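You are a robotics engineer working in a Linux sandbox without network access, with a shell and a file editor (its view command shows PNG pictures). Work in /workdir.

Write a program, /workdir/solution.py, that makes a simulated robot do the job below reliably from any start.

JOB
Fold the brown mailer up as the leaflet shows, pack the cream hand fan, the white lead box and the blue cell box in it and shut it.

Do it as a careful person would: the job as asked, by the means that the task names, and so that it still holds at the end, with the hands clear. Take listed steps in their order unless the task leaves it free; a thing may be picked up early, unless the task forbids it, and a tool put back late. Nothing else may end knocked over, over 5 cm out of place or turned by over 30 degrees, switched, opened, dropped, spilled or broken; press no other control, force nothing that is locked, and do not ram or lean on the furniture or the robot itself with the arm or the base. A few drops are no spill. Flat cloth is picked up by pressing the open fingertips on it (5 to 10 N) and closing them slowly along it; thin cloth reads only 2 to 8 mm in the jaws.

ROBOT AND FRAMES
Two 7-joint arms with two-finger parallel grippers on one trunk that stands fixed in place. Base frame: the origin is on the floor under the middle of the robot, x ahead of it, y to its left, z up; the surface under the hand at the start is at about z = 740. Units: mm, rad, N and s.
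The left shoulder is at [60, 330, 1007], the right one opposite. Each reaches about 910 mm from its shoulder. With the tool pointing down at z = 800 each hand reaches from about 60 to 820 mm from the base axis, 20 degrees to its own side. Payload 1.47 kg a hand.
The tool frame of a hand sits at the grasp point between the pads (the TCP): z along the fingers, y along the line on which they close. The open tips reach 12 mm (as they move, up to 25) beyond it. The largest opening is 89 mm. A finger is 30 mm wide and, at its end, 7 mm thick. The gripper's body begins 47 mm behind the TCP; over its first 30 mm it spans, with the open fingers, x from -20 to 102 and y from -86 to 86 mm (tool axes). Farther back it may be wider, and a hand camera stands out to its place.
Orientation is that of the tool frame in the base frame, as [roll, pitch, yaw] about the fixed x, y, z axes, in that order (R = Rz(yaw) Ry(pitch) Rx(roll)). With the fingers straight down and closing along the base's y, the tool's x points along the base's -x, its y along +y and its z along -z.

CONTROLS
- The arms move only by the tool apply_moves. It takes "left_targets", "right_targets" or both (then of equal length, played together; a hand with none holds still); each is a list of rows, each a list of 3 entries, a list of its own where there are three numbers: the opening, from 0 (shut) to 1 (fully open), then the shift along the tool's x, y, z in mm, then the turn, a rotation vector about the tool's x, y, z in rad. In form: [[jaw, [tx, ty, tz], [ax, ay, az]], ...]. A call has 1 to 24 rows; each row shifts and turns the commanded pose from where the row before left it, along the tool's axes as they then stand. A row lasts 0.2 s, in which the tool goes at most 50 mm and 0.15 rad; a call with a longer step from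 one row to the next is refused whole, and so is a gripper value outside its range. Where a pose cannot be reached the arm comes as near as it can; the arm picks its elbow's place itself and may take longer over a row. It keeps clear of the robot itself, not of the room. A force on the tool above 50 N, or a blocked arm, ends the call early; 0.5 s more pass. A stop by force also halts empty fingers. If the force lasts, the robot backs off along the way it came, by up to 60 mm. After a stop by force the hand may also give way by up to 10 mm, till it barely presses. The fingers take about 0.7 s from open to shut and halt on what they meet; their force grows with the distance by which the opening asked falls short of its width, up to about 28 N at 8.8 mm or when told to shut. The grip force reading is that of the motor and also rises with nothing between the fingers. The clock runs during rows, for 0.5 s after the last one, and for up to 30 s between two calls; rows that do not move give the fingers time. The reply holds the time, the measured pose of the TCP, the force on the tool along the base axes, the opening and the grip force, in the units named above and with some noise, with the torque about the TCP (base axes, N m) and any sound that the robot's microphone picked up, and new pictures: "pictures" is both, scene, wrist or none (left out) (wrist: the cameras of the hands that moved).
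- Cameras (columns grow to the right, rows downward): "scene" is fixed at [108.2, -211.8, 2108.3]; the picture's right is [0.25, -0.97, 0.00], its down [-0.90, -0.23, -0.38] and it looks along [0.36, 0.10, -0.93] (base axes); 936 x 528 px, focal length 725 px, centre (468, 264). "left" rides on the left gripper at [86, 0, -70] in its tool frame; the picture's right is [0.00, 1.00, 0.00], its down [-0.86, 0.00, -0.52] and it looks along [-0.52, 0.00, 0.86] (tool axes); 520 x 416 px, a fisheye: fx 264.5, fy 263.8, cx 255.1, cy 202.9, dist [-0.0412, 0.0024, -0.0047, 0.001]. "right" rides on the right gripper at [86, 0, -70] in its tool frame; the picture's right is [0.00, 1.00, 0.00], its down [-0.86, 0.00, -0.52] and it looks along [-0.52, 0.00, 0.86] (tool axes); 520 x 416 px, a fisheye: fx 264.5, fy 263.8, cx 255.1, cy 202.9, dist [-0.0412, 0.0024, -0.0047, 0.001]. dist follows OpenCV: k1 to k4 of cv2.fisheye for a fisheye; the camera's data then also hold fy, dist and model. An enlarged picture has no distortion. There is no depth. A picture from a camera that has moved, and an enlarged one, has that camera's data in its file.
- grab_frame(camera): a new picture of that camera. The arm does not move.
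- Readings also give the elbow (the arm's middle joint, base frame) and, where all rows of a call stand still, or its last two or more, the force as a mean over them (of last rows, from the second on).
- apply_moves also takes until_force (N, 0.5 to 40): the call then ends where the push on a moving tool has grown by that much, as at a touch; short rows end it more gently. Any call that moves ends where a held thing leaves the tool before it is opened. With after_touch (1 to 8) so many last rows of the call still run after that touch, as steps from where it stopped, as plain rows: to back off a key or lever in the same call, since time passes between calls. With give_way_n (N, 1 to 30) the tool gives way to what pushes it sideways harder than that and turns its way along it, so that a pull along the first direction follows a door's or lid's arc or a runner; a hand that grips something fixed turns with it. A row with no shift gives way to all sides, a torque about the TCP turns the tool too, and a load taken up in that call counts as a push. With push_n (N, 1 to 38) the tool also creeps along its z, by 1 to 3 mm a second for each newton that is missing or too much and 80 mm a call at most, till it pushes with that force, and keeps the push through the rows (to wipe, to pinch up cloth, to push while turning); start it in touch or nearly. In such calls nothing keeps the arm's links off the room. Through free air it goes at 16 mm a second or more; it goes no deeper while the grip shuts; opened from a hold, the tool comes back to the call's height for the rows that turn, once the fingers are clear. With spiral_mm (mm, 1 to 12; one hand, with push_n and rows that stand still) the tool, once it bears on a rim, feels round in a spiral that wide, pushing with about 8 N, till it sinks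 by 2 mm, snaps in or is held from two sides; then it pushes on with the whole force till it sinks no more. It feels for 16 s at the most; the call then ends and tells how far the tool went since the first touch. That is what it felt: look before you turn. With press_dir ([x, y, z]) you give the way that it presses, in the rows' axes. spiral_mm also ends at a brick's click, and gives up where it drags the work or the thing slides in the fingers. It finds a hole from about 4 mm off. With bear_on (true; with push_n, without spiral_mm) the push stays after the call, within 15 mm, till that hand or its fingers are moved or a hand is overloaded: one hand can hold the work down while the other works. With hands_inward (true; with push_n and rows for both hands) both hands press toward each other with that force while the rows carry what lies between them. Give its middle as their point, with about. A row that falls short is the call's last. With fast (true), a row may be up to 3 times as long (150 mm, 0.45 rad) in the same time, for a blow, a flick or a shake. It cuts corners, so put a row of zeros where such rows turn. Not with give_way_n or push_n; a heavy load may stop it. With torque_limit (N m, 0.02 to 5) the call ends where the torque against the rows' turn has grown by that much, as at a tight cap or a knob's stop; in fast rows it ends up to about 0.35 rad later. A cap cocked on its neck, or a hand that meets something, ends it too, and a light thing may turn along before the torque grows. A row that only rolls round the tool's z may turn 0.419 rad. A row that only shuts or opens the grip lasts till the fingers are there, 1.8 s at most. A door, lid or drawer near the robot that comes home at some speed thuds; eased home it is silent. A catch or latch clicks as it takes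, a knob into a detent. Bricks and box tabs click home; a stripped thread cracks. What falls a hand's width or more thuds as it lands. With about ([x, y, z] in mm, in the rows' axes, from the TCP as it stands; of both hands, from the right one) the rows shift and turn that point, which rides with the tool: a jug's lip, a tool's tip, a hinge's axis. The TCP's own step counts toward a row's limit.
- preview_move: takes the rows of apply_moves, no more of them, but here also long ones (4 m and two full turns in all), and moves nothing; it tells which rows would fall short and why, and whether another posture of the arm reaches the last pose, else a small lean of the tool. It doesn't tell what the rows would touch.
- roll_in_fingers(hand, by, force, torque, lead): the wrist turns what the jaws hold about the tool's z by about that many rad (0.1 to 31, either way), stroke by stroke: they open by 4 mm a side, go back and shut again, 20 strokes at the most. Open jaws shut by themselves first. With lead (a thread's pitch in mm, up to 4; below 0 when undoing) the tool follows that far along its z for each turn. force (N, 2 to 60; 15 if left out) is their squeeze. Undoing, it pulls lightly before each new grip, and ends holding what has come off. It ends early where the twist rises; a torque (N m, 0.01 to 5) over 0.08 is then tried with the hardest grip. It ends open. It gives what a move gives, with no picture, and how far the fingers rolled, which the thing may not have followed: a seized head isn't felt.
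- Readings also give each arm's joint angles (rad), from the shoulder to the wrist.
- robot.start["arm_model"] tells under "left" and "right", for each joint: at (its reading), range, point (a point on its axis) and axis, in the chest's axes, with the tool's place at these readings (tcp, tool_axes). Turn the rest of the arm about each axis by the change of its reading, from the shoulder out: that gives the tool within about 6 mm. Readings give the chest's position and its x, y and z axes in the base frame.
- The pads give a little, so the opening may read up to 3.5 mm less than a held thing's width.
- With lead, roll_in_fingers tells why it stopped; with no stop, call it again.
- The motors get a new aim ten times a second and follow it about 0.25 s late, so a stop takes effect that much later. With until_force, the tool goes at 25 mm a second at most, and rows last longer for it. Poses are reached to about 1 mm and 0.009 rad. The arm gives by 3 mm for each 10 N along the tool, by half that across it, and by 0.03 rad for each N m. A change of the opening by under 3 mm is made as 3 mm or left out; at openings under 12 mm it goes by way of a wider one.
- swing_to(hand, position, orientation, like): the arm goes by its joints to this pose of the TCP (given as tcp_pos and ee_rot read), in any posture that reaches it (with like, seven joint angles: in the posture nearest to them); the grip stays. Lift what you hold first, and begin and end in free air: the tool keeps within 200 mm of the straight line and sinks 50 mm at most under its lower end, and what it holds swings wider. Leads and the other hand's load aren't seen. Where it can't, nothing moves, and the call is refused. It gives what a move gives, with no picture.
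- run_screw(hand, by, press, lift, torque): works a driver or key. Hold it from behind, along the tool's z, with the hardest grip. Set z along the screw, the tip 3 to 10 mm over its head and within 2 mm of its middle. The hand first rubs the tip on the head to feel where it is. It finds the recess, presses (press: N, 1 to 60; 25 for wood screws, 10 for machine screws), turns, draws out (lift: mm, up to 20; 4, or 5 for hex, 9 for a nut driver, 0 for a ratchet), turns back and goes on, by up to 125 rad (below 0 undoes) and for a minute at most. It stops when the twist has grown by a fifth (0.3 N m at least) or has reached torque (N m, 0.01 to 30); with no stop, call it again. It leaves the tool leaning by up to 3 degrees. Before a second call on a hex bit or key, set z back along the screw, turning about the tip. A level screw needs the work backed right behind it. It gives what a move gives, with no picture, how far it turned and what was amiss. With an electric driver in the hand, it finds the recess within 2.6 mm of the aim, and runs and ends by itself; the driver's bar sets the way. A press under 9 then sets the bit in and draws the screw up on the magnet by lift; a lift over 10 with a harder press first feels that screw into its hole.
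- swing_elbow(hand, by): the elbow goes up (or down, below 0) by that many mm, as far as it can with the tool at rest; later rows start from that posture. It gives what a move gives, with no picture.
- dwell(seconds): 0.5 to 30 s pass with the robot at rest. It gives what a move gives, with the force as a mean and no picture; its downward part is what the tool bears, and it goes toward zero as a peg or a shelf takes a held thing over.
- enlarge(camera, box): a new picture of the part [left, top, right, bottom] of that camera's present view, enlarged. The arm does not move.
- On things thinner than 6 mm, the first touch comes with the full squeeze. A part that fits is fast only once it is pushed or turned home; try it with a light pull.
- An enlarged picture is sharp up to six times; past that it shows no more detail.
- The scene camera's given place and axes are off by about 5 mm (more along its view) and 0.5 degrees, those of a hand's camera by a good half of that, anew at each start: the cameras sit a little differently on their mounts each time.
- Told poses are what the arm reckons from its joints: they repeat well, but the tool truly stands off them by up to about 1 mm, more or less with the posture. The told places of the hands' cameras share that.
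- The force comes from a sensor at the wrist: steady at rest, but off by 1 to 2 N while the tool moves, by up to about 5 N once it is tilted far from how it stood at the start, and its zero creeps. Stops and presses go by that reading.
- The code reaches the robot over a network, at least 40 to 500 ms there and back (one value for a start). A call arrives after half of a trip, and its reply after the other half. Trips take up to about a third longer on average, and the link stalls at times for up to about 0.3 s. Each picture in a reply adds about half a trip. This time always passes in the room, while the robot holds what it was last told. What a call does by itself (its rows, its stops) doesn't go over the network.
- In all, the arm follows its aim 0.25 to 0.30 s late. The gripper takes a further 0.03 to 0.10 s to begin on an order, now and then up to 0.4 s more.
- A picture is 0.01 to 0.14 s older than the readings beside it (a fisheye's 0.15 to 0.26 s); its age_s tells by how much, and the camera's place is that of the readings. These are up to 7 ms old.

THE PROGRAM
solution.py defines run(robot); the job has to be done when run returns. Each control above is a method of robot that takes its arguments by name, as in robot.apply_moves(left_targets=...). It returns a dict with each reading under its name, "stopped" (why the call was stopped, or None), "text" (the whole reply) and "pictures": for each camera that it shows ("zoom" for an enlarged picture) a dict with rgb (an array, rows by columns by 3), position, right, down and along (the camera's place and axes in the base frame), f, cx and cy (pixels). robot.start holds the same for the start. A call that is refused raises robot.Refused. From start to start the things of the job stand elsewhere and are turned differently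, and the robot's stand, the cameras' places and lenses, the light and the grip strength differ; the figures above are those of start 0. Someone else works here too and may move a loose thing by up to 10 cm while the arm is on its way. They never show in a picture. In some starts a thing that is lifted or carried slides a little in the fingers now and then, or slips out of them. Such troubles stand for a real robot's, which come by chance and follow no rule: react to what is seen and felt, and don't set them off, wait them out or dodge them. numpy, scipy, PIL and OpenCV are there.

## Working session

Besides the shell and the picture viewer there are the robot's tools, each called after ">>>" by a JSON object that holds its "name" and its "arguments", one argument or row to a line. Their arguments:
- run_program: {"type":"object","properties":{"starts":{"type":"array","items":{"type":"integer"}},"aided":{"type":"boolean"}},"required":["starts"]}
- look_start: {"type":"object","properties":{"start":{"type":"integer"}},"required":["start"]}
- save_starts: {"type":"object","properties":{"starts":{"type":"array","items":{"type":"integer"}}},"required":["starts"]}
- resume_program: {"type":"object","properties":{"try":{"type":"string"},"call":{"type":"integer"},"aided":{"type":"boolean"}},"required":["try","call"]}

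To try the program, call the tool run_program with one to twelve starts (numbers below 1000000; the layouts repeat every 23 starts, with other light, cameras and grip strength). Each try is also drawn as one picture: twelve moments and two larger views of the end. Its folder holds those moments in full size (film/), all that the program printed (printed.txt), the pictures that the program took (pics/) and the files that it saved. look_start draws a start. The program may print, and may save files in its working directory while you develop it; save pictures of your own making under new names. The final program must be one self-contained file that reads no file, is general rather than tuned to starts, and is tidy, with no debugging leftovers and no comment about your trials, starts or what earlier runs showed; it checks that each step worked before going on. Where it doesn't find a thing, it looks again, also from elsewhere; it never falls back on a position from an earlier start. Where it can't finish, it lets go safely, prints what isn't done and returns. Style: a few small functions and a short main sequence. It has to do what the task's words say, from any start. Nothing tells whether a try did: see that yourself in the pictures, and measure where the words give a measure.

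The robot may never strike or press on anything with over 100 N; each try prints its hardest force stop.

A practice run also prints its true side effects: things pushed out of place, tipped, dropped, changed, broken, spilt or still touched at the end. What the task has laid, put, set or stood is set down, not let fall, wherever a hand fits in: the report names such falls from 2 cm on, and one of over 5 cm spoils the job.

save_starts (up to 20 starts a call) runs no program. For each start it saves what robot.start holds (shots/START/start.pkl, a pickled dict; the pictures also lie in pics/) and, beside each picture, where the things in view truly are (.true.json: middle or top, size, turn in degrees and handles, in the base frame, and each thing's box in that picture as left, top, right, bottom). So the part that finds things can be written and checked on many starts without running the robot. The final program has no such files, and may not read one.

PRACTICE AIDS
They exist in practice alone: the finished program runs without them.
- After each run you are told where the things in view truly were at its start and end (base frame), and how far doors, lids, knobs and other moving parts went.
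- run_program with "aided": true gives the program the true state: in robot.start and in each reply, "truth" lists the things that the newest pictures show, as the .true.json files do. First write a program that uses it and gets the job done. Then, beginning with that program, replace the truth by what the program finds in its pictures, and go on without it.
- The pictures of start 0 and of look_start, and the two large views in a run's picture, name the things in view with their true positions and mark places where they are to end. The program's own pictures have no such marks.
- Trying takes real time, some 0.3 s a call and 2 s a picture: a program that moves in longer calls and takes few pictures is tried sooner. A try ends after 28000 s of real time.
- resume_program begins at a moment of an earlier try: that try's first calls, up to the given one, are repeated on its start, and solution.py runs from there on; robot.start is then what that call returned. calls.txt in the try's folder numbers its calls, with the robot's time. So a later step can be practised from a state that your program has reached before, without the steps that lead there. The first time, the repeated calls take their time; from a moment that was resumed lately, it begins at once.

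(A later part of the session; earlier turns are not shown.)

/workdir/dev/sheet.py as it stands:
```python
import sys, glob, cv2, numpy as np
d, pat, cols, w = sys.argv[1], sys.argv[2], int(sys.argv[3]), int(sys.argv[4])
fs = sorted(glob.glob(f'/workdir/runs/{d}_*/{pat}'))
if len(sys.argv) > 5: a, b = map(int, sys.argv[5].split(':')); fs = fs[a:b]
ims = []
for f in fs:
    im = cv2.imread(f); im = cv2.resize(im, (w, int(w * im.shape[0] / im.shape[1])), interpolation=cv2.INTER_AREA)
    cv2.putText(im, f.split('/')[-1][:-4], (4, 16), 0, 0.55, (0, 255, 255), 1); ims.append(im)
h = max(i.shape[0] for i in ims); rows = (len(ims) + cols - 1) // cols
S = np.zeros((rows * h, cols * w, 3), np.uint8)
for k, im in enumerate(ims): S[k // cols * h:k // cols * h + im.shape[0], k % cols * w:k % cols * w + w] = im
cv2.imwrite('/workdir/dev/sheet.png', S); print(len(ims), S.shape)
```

```bash
cd /workdir/dev; for d in ../runs/071_* ../runs/063_*; do echo -n "${d: -2} "; sed -n '/== raise the back wall/,/== turn the right/p' $d/log.txt | grep -E "LOOK" | sed -n 2p | sed 's/LOOK \[[^]]*\] //' | cut -c1-150; sed -n '/== raise the back wall/,/== turn the right/p' $d/log.txt | grep -E "raise_lid:(78[5-6]|78[78])|fold_back_wall:(79[9]|80[01])" | head -8 | cut -d' ' -f4- | sed 's/ g0//' | tr '\n' ' ' | cut -c1-260; echo; done; python3 sheet.py 071 "../071_start30/film/0[3-6]*" 2 900 0:4
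```

```text
24 moved [-4.7  2.9  1.2] miss 0.024 seen 0.99 l=-6 f=65 b=104 lbe=-43 rbe=-43 | true d=[-0.7 -0.7 -0. ] t0 lbe=-41 lfe=-3 rfe=-5 rlw=8
l[-24  -6  58] F[0 0 0] l[-24  -3  15] F[-1  2  9] l[-24  -3  11] F[-1  3 10] l[-24  -3   8] F[-3  0 15] r[ 87  78 156] F[ 0  1 -1] r[128 212  77] F[ 0  0 -1] r[-41  77  57] F[1 2 2] r[-41  39  36] F[11  8 39] 

25 moved [-5.  -0.4  1.9] miss 0.022 seen 0.99 l=-5 f=67 b=100 lbe=-38 rbe=-39 | true d=[ 0.  -0.4 -0.1] t0 lbe=-37 lfe=-3 rfe=-5 rlw=8
l[-24  -6  57] F[0 0 0] l[-24  -2  16] F[-1  1  8] l[-25  -1   9] F[-1  2 10] l[-25  -1   7] F[-1 -1 15] r[ 87  78 157] F[0 1 1] r[129 212  78] F[0 0 0] r[-42  77  59] F[0 3 2] r[-40  38  38] F[ 7  6 28] 

27 moved [-5.3  0.5  1.3] miss 0.023 seen 0.99 l=-6 f=66 b=102 lbe=-40 rbe=-41 | true d=[-1.4 -0.3  0.1] t0 lbe=-38 rfe=-4 rlw=7
l[-24  -5  57] F[0 0 1] l[-23  -1  16] F[-1  2  9] l[-24  -1  11] F[-1  2 10] l[-24  -1   8] F[-3  0 14] r[ 88  77 157] F[1 1 1] r[131 211  77] F[1 0 0] r[-40  76  58] F[-1  2  2] r[-38  38  38] F[ 7  8 30] 

29 moved [-8.   1.1  1.7] miss 0.020 seen 0.98 l=-4 f=68 b=101 lbe=-38 rbe=-40 | true d=[-0.1 -0.7  0.2] t0 lbe=-38 lfe=-4 rfe=-5 rlw=8
l[-24  -4  57] F[-1  0  0] l[-25  -2  15] F[-2  2  8] l[-25  -1   8] F[-3  3  9] l[-25  -1   8] F[-4 -2 16] r[ 88  77 157] F[-1  2  0] r[130 211  76] F[-1  0  1] r[-40  75  58] F[1 2 1] r[-37  37  38] F[ 5  7 26] 

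30 moved [-9.6  6.5  3.8] miss 0.045 seen 0.97 l=1 f=73 b=19 lbe=1 rbe=-2 | true d=[ 1.7  1.  -0.3] t0 fw=73 lfe=-3 rfe=-4
l[-24  -5  57] F[0 0 0] l[-23  -2  16] F[0 3 8] l[-24  -1  10] F[ 0  3 10] l[-24  -1   8] F[-2 -1 14] r[ 88  77 156] F[0 0 0] r[130 212  76] F[0 1 0] r[-39  76  55] F[0 0 0] r[-40  24  15] F[0 0 0] 

31 moved [-5.   3.5  2. ] miss 0.021 seen 0.98 l=-5 f=65 b=103 lbe=-42 rbe=-43 | true d=[ 0.8 -1.1  0.1] t0 lbe=-40 rfe=-4 rlw=7
l[-24  -5  57] F[0 0 0] l[-24  -2  16] F[-1  2  8] l[-25  -1  11] F[-1  2 10] l[-25  -1   8] F[-2 -1 15] r[ 87  78 155] F[0 1 1] r[129 213  75] F[1 0 0] r[-41  76  56] F[0 3 2] r[-40  39  36] F[ 9 10 34] 

38 moved [-6.3  3.   1.4] miss 0.017 seen 0.98 l=-4 f=68 b=100 lbe=-38 rbe=-40 | true d=[ 0.9 -0.9  0.4] t0 lbe=-37 rlw=6
l[-24  -5  57] F[-1  0 -1] l[-24  -1  17] F[-1  1  8] l[-24   0   9] F[-2  1  9] l[-24  -1   7] F[-2 -1 15] r[ 88  78 159] F[0 2 1] r[129 213  79] F[0 0 0] r[-41  77  60] F[1 2 2] r[-40  38  38] F[ 7  7 28] 

34 moved [-3.4  2.9  1. ] miss 0.027 seen 0.98 l=-5 f=67 b=103 lbe=-41 rbe=-42 | true d=[-0.2 -0.9  0.3] t0 lbe=-40 lfe=-5 rfe=-7 rlw=9
l[-25  -1  16] F[-1  2 10] l[-25   0   9] F[-1  1 10] l[-25   0   8] F[-3 -1 15] r[ 89  77 156] F[0 1 1] r[130 210  76] F[0 0 0] l[-26  -2 109] F[0 0 0] r[-41  76  57] F[-1  2  2] r[-38  37  38] F[ 6  8 30] 

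35 moved [-6.6  1.5  1.5] miss 0.019 seen 0.99 l=-4 f=66 b=101 lbe=-40 rbe=-42 | true d=[-0.5 -1.1  0.5] t0 lbe=-40 rlw=7
l[-23  -1  16] F[0 2 8] l[-24  -1   9] F[-1  2 10] l[-24  -1   8] F[-2 -1 15] r[ 87  78 155] F[-1  1  0] r[129 213  76] F[0 0 0] l[-25  -3 110] F[0 0 0] r[-41  77  57] F[0 3 2] r[-40  39  36] F[ 8  9 33] 

42 moved [-5.2  2.9  1.2] miss 0.023 seen 0.99 l=-5 f=67 b=102 lbe=-41 rbe=-42 | true d=[-0.7 -1.1 -0.3] t0 lbe=-39 rfe=-3 rlw=7
l[-24  -2  15] F[0 2 8] l[-24  -1  10] F[-1  2 10] l[-24  -1   7] F[-3 -1 16] r[ 88  79 157] F[-1  1  1] r[130 212  78] F[0 0 0] l[-25  -3 109] F[0 0 0] r[-41  77  59] F[-1  3  2] r[-39  40  39] F[ 6  8 28] 

43 moved [-4.8  1.6  1.3] miss 0.023 seen 0.99 l=-5 f=66 b=102 lbe=-40 rbe=-41 | true d=[ 0.8 -1.2 -0. ] t0 lbe=-38 lfe=-3 rfe=-5 rlw=8
l[-25  -3  15] F[-1  1  9] l[-25  -2  10] F[-1  2 10] l[-25  -2   8] F[-2 -1 14] r[ 89  77 157] F[0 1 1] r[131 211  77] F[0 0 1] l[-26  -4 110] F[0 0 0] r[-39  77  58] F[1 3 2] r[-39  37  37] F[ 4  8 30] 

44 moved [-7.   2.   1.1] miss 0.024 seen 0.99 l=-5 f=66 b=103 lbe=-40 rbe=-42 | true d=[ 0.4  0.9 -0.1] t0 lbe=-39 rfe=-4 rlw=7
l[-23  -3  15] F[-1  1 10] l[-23  -3  10] F[-1  2 11] l[-23  -2   7] F[-2  0 15] r[ 88  77 156] F[1 1 0] r[129 211  76] F[ 1 -1 -1] l[-23  -4 111] F[-1 -1  1] r[-41  76  57] F[-1  3  1] r[-39  39  38] F[ 7  9 29] 

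45 moved [-4.4 -0.1  1.5] miss 0.026 seen 0.99 l=-4 f=67 b=101 lbe=-39 rbe=-41 | true d=[0.5 0.  0.2] t0 lbe=-38 lfe=-4 rfe=-6 rlw=9
l[-24  -3  16] F[-1  1  8] l[-25  -2   8] F[-3  1 10] l[-25  -2   8] F[-3 -1 16] r[ 88  79 156] F[-1  2  1] r[130 213  76] F[0 1 0] l[-26  -5 109] F[0 0 0] r[-40  78  58] F[0 3 2] r[-39  39  37] F[ 7  7 29] 

4 (1124, 1800, 3)
```

```bash
cd /workdir; ls dev dev/p; wc -l dev/p/*.py; cat dev/p/a_core.py
```

```text
dev:
blank.png
blankview.py
c1.py
c2.py
col.py
cut
ds.pkl
ds.py
e1.py
e2.py
e3.py
e4.py
e5.py
e6.py
e7.py
e8.py
ed.py
flips.py
g1.png
g2.png
gripview.py
handview.py
jn.py
jv.py
kin_test.py
layout.py
leaf.png
lg
lib0.py
lidsim
m_fold_keep.py
minisim.py
mk
mk.sh
mock.py
msim.py
off.py
old
orthos.png
orthos.py
p
poses.pkl
pr
rp
scenes0.png
scenes1.png
scenes2.png
scenes3.png
scenes_rest.png
sheet.png
sheet.py
study.py
study2.py
study3.py
survey.py
t1.py
t2.py
tape.py
v1.py
v2.py
v3.py
v4.py
v5.py
v6.py
vt.py

dev/p:
a_core.py
b_model.py
d_see.py
e_find.py
k_items.py
m_fold.py
n_lid.py
x_main.py
y_dev.py
  202 dev/p/a_core.py
   62 dev/p/b_model.py
  110 dev/p/d_see.py
  178 dev/p/e_find.py
  112 dev/p/k_items.py
  213 dev/p/m_fold.py
   75 dev/p/n_lid.py
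   68 dev/p/x_main.py
   70 dev/p/y_dev.py
 1090 total
"""Folds the brown mailer, packs the fan and the two small boxes in it and shuts it."""
import re
from collections import namedtuple
from contextlib import suppress

import cv2
import numpy as np
from scipy.spatial.transform import Rotation as Rot

TABLE, OPEN = 740.0, 88.8
HAND = {1: 'right', -1: 'left'}
U, V, Z = np.eye(3)


def unit(v):
    return np.asarray(v, float) / np.linalg.norm(v)


def cos(deg):
    return np.cos(np.radians(deg))


def sin(deg):
    return np.sin(np.radians(deg))


def pose(p=(0, 0, 0), R=np.eye(3)):
    T = np.eye(4)
    T[:3, :3], T[:3, 3] = R, p
    return T


def turned(axis, deg, about=(0, 0, 0)):
    R = cv2.Rodrigues(unit(axis) * np.radians(deg))[0]
    return pose(about - R @ about, R)


def step_between(A, B):
    """Shift and turn that take pose A to pose B, in A's axes."""
    D = np.linalg.inv(A) @ B
    return D[:3, 3], Rot.from_matrix(D[:3, :3]).as_rotvec()


def tip_reach(gap):
    """How far the fingertips stand beyond the TCP at this opening."""
    return np.sqrt(55 ** 2 - (gap / 2 - 8.9) ** 2) - 29.8


def tips(p, lean=(0, 0), cam=V, gap=0, off=(0, 0, 0)):
    """Hand pose with the fingertips (plus off, in tool axes) at p. The hand leans by
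    lean degrees toward +u and +v, and its camera stands out toward cam."""
    z = -unit([*np.tan(np.radians(lean)), 1])
    x = unit(cam - z * (cam @ z))
    R = np.column_stack([x, np.cross(z, x), z])
    return pose(p - R @ (np.array(off) + [0, 0, tip_reach(gap)]), R)


def on_table(x, y, yaw, z=0):
    return pose((x, y, TABLE + z)) @ turned(Z, yaw)


def place_of(T):
    return [T[0, 3], T[1, 3], np.degrees(np.arctan2(T[1, 0], T[0, 0]))]


def from_shoulder(s, T):
    return np.hypot(T[0, 3] - 60, T[1, 3] + 330 * s)


def apart(A, B):
    return np.linalg.norm(A[:3, 3] - B[:3, 3])


def between(A, B, share):
    shift, turn = step_between(A, B)
    return A @ pose(shift * share, Rot.from_rotvec(turn * share).as_matrix())


class Stuck(Exception):
    """A step has not worked."""


class Rig:
    """Both arms, moved by poses in the mailer's frame, and all that is known of the scene."""

    def __init__(self, robot):
        self.robot, self.reading = robot, robot.start
        self.aim = {s: self.measured(s) for s in HAND}
        self.gap = {s: self.opening(s) for s in HAND}
        self.error = {camera: np.zeros(6) for camera in ('scene', 'left', 'right')}
        self.box, self.edge, self.fold, self.items, self.clicks = on_table(430, 0, -90), None, {}, {}, 0

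    def call(self, name, **args):
        try:
            self.reading = getattr(self.robot, name)(**args)
        except self.robot.Refused as why:
            raise Stuck(f'{name} was refused: {why}')
        self.clicks += str(self.reading.get('heard')).count('click')

    def pictures(self):
        return sorted(self.reading['pictures'].items())

    def measured(self, s):
        r, h = self.reading, HAND[s]
        return pose(r[h + '_tcp_pos'], Rot.from_euler('xyz', r[h + '_ee_rot']).as_matrix())

    def here(self, s):
        return np.linalg.inv(self.box) @ self.aim[s]

    def opening(self, s):
        return self.reading[HAND[s] + '_finger_gap']

    def force(self, s):
        return self.box[:3, :3].T @ self.reading[HAND[s] + '_contact_force']

    def attempt(self, paths, gaps=None, speed=45, turn=0.14, rest=0, **options):
        """Take the hands through their lists of poses, all in step. Tells whether they got there."""
        paths = {s: [self.box @ T for T in (p if isinstance(p, list) else [p])] for s, p in paths.items()}
        self.gap.update(gaps or {})
        ways = {s: [self.aim[s]] for s in paths}
        for i in range(max(map(len, paths.values()))):
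            legs = {s: (ways[s][-1], p[min(i, len(p) - 1)]) for s, p in paths.items()}
            n = int(max(np.max(np.linalg.norm(step_between(*leg), axis=1) / [speed, turn]) for leg in legs.values()) + 0.999) or 1
            for s, leg in legs.items():
                ways[s] += [between(*leg, k / n) for k in range(1, n + 1)]
        ways = {s: way + way[-1:] * rest for s, way in ways.items()}
        last = len(ways[s]) - 1
        for first in range(0, last, 24):
            parts = {s: way[first:first + 25] for s, way in ways.items()}
            rows = {HAND[s] + '_targets': [[min(1.0, self.gap[s] / OPEN), *(x.tolist() for x in step_between(A, B))]
                                           for A, B in zip(part, part[1:])] for s, part in parts.items()}
            self.call('apply_moves', **rows, **{k: v for k, v in options.items() if k != 'pictures' or first + 24 >= last})
            off = max(apart(part[-1], self.measured(s)) for s, part in parts.items())
            short = self.reading['stopped'] or 'out of reach' in self.reading['text'] and off > 6
            for s, part in parts.items():
                self.aim[s] = self.measured(s) if short or 'push_n' in options else part[-1]
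            slipped = re.search(r'row (\d+) \((\w+) hand\): the held thing left', self.reading['stopped'] or '')
            if slipped and any(self.gap[s] and HAND[s] == slipped[2] for s in HAND):  # open fingers have only brushed something
                ways = {s: [np.linalg.inv(self.box) @ T for T in way[first + int(slipped[1]):]] for s, way in ways.items()}
                return self.attempt(ways, None, speed, turn, **options)
            if short:
                return False
        return True

    def move(self, paths, gaps=None, **options):
        if not self.attempt(paths, gaps, **options):
            raise Stuck(self.reading['stopped'] or 'an arm falls short of its aim')

    def shift(self, s, d, **options):
        self.move({s: pose(d) @ self.here(s)}, **options)

    def grip(self, s, gap):
        self.attempt({s: self.here(s)}, {s: gap})
        return self.opening(s)

    def bear(self, s, T, force, rest):
        self.attempt({s: T}, rest=rest, push_n=force, bear_on=True, press_dir=(-self.aim[s][2, :3]).tolist())

    def press(self, s, T, force=15, braced=(0, 0, 0)):
        """Bring the tips down to T and keep bearing on what lies there, braced against a coming push."""
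        self.move({s: pose(4 * Z) @ T}, speed=12)
        self.bear(s, self.here(s), force, 4)
        self.bear(s, pose((self.force(s) - braced) * [0.45, 0.45, 0]) @ self.here(s), force, 2)

    def lift(self, s, d):
        """Leave a contact; the arm's give is then gone from its reading."""
        self.shift(s, d)
        self.aim[s] = self.measured(s)

    def raise_elbow(self, s):
        with suppress(Stuck):
            self.call('swing_elbow', hand=HAND[s], by=200)

    def unwind(self, s):
        """Bring an arm whose wrist has flipped or whose shoulder has wound up, and so reaches less far, back to its usual posture."""
        joints = self.reading[HAND[s] + '_joint angles']
        if joints[5] < 0 or abs(joints[2]) > 2.2:
            with suppress(Stuck):
                self.move({s: tips((s * 320, -80, 340), (s * 18, -20))})
                self.swing(s, tips((s * 320, -80, 340)))

    def holds(self, s):
        return self.gap[s] == 0 and self.opening(s) > 12

    def let_go(self):
        """Set down what is carried, free both hands and draw them back along their fingers."""
        for s in HAND:
            self.aim[s] = self.measured(s)
            if self.holds(s):
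                self.attempt({s: pose((20 - self.here(s)[2, 3]) * Z) @ self.here(s)}, speed=5, until_force=4)
            if self.gap[s] == 0 and self.opening(s) > 1.5:
                self.grip(s, self.opening(s) + 16)
        for s in sorted(HAND, key=lambda s: -self.here(s)[2, 3]):
            self.attempt({s: self.here(s) @ pose(-70 * Z)}, speed=20)

    def swing(self, s, T):
        """Go to T by the joints, into a posture with the elbow up and the wrist unwound."""
        T = self.box @ T
        aside = np.arctan2(T[1, 3] + 330 * s, T[0, 3] - 60)
        self.call('swing_to', hand=HAND[s], position=T[:3, 3].tolist(), like=[s * aside + 0.2, 0.1, -0.2, 2.1, 0, 1.0, aside],
                  orientation=Rot.from_matrix(T[:3, :3]).as_euler('xyz').tolist())
        self.aim[s] = self.measured(s)
```

```bash
cd /workdir; cat dev/p/m_fold.py
```

```text
def lifting_side(rig):
    """The side on which the front wall lies nearer to the table's edge; if it is about level, that of the farther arm."""
    return 1 if rig.box[:3, 0] @ rig.edge[:3, 1] < np.clip(rig.box[1, 3] / 1000, -0.06, 0.06) else -1


def overhang(rig):
    """How far the blank may stand out past the table's edge: less where the robot's stand is close to it."""
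    return np.interp(rig.edge[:3, 3] @ rig.edge[:3, 1], [210, 260], [10, 18])


def overhanging(rig):
    """Where the blank has to lie for a finger to get under the end of its front wall, past the table's
    edge and at an easy distance from the lifting arm's shoulder."""
    s, (along, inward) = lifting_side(rig), rig.edge[:3, :2].T
    end = np.linalg.inv(rig.edge) @ rig.box @ [s * 98, -HALF_V - WALL, 0, 1]
    place = pose(-(end[1] + overhang(rig) + 15 * abs(rig.box[:3, 0] @ inward)) * inward) @ rig.box
    while from_shoulder(s, place @ pose((s * 98, -205, 0))) < 365:
        place = pose(-s * 2 * along) @ place
    return place


def working_spot(rig, deepest=175):
    """The place within easy reach of both arms, no further from the edge than the flat lid has room for."""
    inward = rig.edge[:3, 1]
    edge = rig.edge[:3, 3] @ inward
    return pose(inward * np.clip(450, edge + 95, edge + deepest) + TABLE * Z, rig.edge[:3, :3])


def drag_to_edge(rig):
    for _ in range(7):
        s, way = -lifting_side(rig), step_between(rig.box, overhanging(rig))[0]
        if abs(rig.edge[:3, 1] @ rig.box[:3, :3] @ way) < overhang(rig) / 4 and np.linalg.norm(way) < 15:
            return
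        touch = tips((0, 60, CARD), gap=OPEN)
        rig.move({s: pose(25 * Z) @ touch}, {s: OPEN})
        rig.press(s, touch, 6)
        rig.note('drag', way)  # DEV
        rig.attempt({s: pose(1.4 * way + 2 * unit(way)) @ rig.here(s)}, speed=5, push_n=6)
        rig.lift(s, 40 * Z)
        look(rig)
    raise Stuck("the blank does not slide to the table's edge")


def fold_front_wall(rig):
    """One finger of the open hand dips past the table's edge, feels for the wall, lifts it and creases it down over the floor."""
    def at(deg, deeper=0):
        tip_on = deg > 72
        p = panel('front', front=deg) @ [s * 98, -HALF_V - WALL + 10 * tip_on + deeper, 0, 1]
        return tips(p[:3], (0, -18), -s * U, OPEN, (0, -s * OPEN / 2, 0 if tip_on else -10))
    drag_to_edge(rig)
    s = lifting_side(rig)
    holder, beyond = tips((-s * 25, 52, CARD + 6), (-s * 25, 0), -s * U, OPEN), at(0, -4)
    rig.move({s: pose(70 * Z) @ beyond @ pose(-25 * Z), -s: pose(30 * Z) @ holder}, {s: OPEN, -s: OPEN})
    rig.press(-s, holder, 20, 2 * V)
    rig.move({s: beyond @ pose(-25 * Z)})
    rig.attempt({s: beyond}, speed=5, until_force=5)
    if apart(rig.here(s), beyond) > 8:
        raise Stuck('the finger does not get down past the front wall')
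    rig.attempt({s: at(0, 12)}, speed=1.5, until_force=3)
    felt = np.clip(rig.here(s)[1, 3] - at(0)[1, 3], -2, 4)
    rig.note('felt', felt)  # DEV
    rig.move({s: [at(deg, np.interp(deg, [20, 45], [felt + 4.5, 1])) for deg in (2, *range(5, 41, 5))]}, speed=8)
    rig.move({s: [at(deg) for deg in range(48, 121, 8)]}, speed=12)
    rig.move({s: [at(deg) for deg in range(124, 153, 4)]}, rest=2)
    rig.move({s: [at(deg) for deg in range(132, 59, -20)] + [pose(60 * Z) @ at(60)]})
    rig.lift(-s, 110 * Z)


def pinch_front_wall(rig, s, u=60, lean=18):
    grasp = tips((s * u, -HALF_V, 42), (s * lean, 0), s * U)
    rig.move({s: pose((0, -14, 60)) @ grasp}, {s: 70}, rest=1)
    rig.move({s: [pose(-10 * V) @ grasp, grasp]}, speed=25)
    if not 1 < rig.grip(s, 0) < 7:
        raise Stuck('the front wall is not between the fingers')
    return grasp


def slide(rig, s, place):
    """Slide the mailer to a place by its front wall. The hand keeps its grip."""
    grasp = pinch_front_wall(rig, s)
    rig.box = place
    rig.move({s: [pose(Z) @ grasp, grasp], -s: lookout(-s)}, speed=25, turn=0.07, rest=2, pictures='wrist')
    measure(rig, rig.pictures(), {'front': 90, 'back': rig.fold['back'], 'lid': rig.fold['lid']})
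    rig.fold['front'] = 70
    return rig.here(s)


def centre(rig):
    spot = working_spot(rig, 270)
    shift, turn = step_between(rig.box, spot)
    if np.linalg.norm(shift) > 30 or abs(turn[2]) > 0.15:
        slide(rig, -1, spot)
        rig.grip(-1, 50)
        rig.lift(-1, 90 * Z)
        look(rig, back=90)


def behind_lid(s, deg, u, r, lean):
    """Shut fingertips against the outside of the back wall or lid, which stand at deg, r from the floor's crease."""
    back = np.interp(deg, [110, 165], [15, 6])
    return tips((s * u, HALF_V + r * cos(deg) + back * sin(deg), r * sin(deg) - back * cos(deg)), (s * lean[0], lean[1]))


def under_wing(s, deg):
    return behind_lid(s, deg, np.interp(deg, [50, 90], [130, 88]), 155, (np.interp(deg, [35, 95], [68, 50]), np.interp(deg, [35, 95], [-20, 30])))


def raise_lid(rig, s):
    """The other hand slides the blank to the working spot by its front wall and tips it up, so that
    hand s gets under the lid's wing and can raise the lid and the back wall together."""
    grasp, under = slide(rig, -s, working_spot(rig)), under_wing(s, 32)
    rig.move({-s: turned(V, -s * 21, -s * FLAP_END * U) @ grasp, s: pose((s * 110, -90, 130)) @ under}, {s: 0}, speed=30)
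    rig.move({s: [pose((s * 90, 0, 60)) @ under, pose((s * 60, 0, 6)) @ under]})
    rig.move({s: under}, speed=20)
    rig.move({-s: grasp}, speed=15)
    rig.grip(-s, 60)
    holder = tips((-s * 25, -5, CARD + 4), (-s * 20, -14), -s * U)
    rig.shift(-s, 80 * Z)
    rig.move({-s: [pose(120 * Z) @ holder, pose(50 * Z) @ holder]}, {-s: 0})
    rig.press(-s, holder)
    rig.move({s: [under_wing(s, deg) for deg in range(35, 96, 10)]}, speed=20, rest=1)
    rig.move({s: [under_wing(s, deg) for deg in range(85, 34, -10)]}, speed=30)
    rig.lift(-s, 110 * Z)


def fold_back_wall(rig, s):
    """Crease the back wall down over the floor, so that it stays upright when it has sprung back."""
    raise_lid(rig, s)
    holder = tips((-s * 166, -10, CARD + 7), (-s * 36, 0), V - s * U)
    rig.move({-s: [pose((-s * 20, 0, 100)) @ holder, pose(20 * Z) @ holder]})
    rig.press(-s, holder, 20, -3 * V)
    over = [behind_lid(s, 97, 30, 120, (38, 32)), behind_lid(s, 100, -30, 80, (30, 26))]
    over += [behind_lid(s, deg, -40, 54, (22, np.interp(deg, [104, 140], [22, 0]))) for deg in range(106, 171, 8)]
    rig.move({s: [under_wing(s, deg) for deg in range(45, 96, 10)] + over[:3]}, speed=20)
    rig.move({s: over[3:]}, speed=5, rest=2)
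    rig.call('dwell', seconds=7)
    rig.move({s: over[-2:1:-2] + [behind_lid(s, 82, 0, 80, (25, 24)), behind_lid(s, 76, 230, 110, (28, 15))]}, speed=30)
    rig.lift(-s, (-s * 30, 0, 110))


def fold_ears(rig, s):
    """Walk the shut fingertips round each ear's hinge until it lies close to its wall.
    The other hand holds the floor down, and its body keeps the lid from tipping forward."""
    def back(deg):
        at = s * (115 + np.interp(deg, [-60, 0, 90], [52, 63, 50])), 114
        return against(panel('back_ear', s, back=87, back_ear=deg), at, (s * 34, np.interp(deg, [-60, 0, 120, 165], [4, -4, -14, -26])), s * U)

    def front(deg):
        return against(panel('front_ear', s, front=68, front_ear=deg), (s * 167, -105), (s * 15, 0), s * U)

    holder = tips((-s * 65, 14, CARD), cam=-s * U)
    rig.move({-s: [pose((-s * 150, -20, 120)) @ holder, pose((-s * 40, -50, 100)) @ holder, pose((0, -25, 40)) @ holder],
              s: [pose((s * 100, -120, 60)) @ back(-75), pose((s * 80, 30, 40)) @ back(-75)]}, {s: 0, -s: 0})
    rig.press(-s, holder, 18)
    rig.move({s: pose((0, 30, 40)) @ back(-75)})
    for ear, first, last in ((back, -75, 166), (front, -45, 160)):
        rig.move({s: pose((105 - ear(first)[2, 3]) * Z) @ ear(first)}, rest=1)
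        rig.move({s: ear(first)}, speed=25)
        rig.move({s: [ear(deg) for deg in [*range(first, last, 15), last]]}, speed=15, rest=1)
        rig.move({s: [ear(135), ear(105), ear(70), pose((s * 50, 0, 70)) @ ear(60)]})
    rig.lift(-s, (-s * 40, -50, 100))


def straighten_back(rig, s):
    """Push the lid from behind until the back wall stands nearly upright: its ears then
    lie under the side walls' tops, and the lid's wings are still clear of the rising flaps."""
    way = [behind_lid(s, 70, 230, 110, (28, 15)), behind_lid(s, 72, 60, 110, (28, 24))]
    rig.move({s: way}, {s: 0})
    rig.move({s: behind_lid(s, 86, 60, 110, (28, 24))}, speed=8, rest=1)
    rig.move({s: way[::-1]})


def fold_side(rig, s):
    """Raise the side flap, roll its inner wall over the ears and push its tabs along the floor to their slots."""
    def under(deg):
        spin = np.interp(deg, [50, 90], [0, 90])
        return against(panel('outer', s, outer=deg), (s * 228, -10), (s * np.interp(deg, [40, 90], [62, 25]), 0), cos(spin) * V + s * sin(spin) * U)

    def over(deg):
        P = panel('inner', s, outer=90, top=min(deg, 95), inner=max(deg - 95, 0))
        return against(P, (s * np.interp(deg, [0, 90, 120, 150], [228, 233, 236, 247]), -10), (s * np.interp(deg, [0, 60, 150], [25, 15, -12]), 0), s * U)

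    start = tips((s * 216, -10, 66), (s * 62, 0))
    grasp = pinch_front_wall(rig, -s, 38, 25)
    if rig.fold['back'] < 88:
        straighten_back(rig, s)
    rig.move({s: pose((s * 90, 0, 70)) @ start}, {s: 0})
    pivot = HALF_U if rig.fold.get(HAND[-s] + '_outer', 0) > 45 else FLAP_END
    rig.move({-s: turned(V, -s * np.degrees(np.arcsin(92 / (pivot + 228))), -s * pivot * U) @ grasp}, speed=30)
    rig.move({s: [pose((s * 60, 0, 5)) @ start, start]}, speed=25)
    rig.move({-s: grasp, s: under(42)}, speed=12)
    rig.bear(-s, grasp, 15, 3)
    rig.snap()  # DEV
    rig.move({s: [under(deg) for deg in range(50, 91, 10)]}, speed=15)
    rig.snap()  # DEV
    low = tips((s * 75, -10, 9), (-s * 14, 0), s * U)
    rig.move({s: [over(deg) for deg in range(15, 156, 10)] + [low]}, speed=12, until_force=22)
    rig.snap()  # DEV
    rig.attempt({s: low}, rest=20, push_n=27, press_dir=(low[:3, :3].T @ unit([s, 0, 0.15])).tolist())
    rig.lift(s, -s * 40 * U)
    rig.move({s: [tips((s * 84, -10, 90), cam=s * U), tips((s * 170, -10, 140), cam=s * U)]}, speed=25)
    rig.grip(-s, 50)
    rig.lift(-s, 90 * Z)


def seat_tabs(rig, s):
    """Press on top of the doubled side wall, which sends its tabs down into their slots."""
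    seat = tips((s * 114, -10, 72), cam=s * U)
    rig.move({s: [pose((s * 20, 0, 70)) @ seat, pose(10 * Z) @ seat]}, {s: 0})
    rig.attempt({s: pose(-12 * Z) @ seat}, speed=3, until_force=15)
    rig.move({s: pose((s * 60, 0, 70)) @ seat})
```

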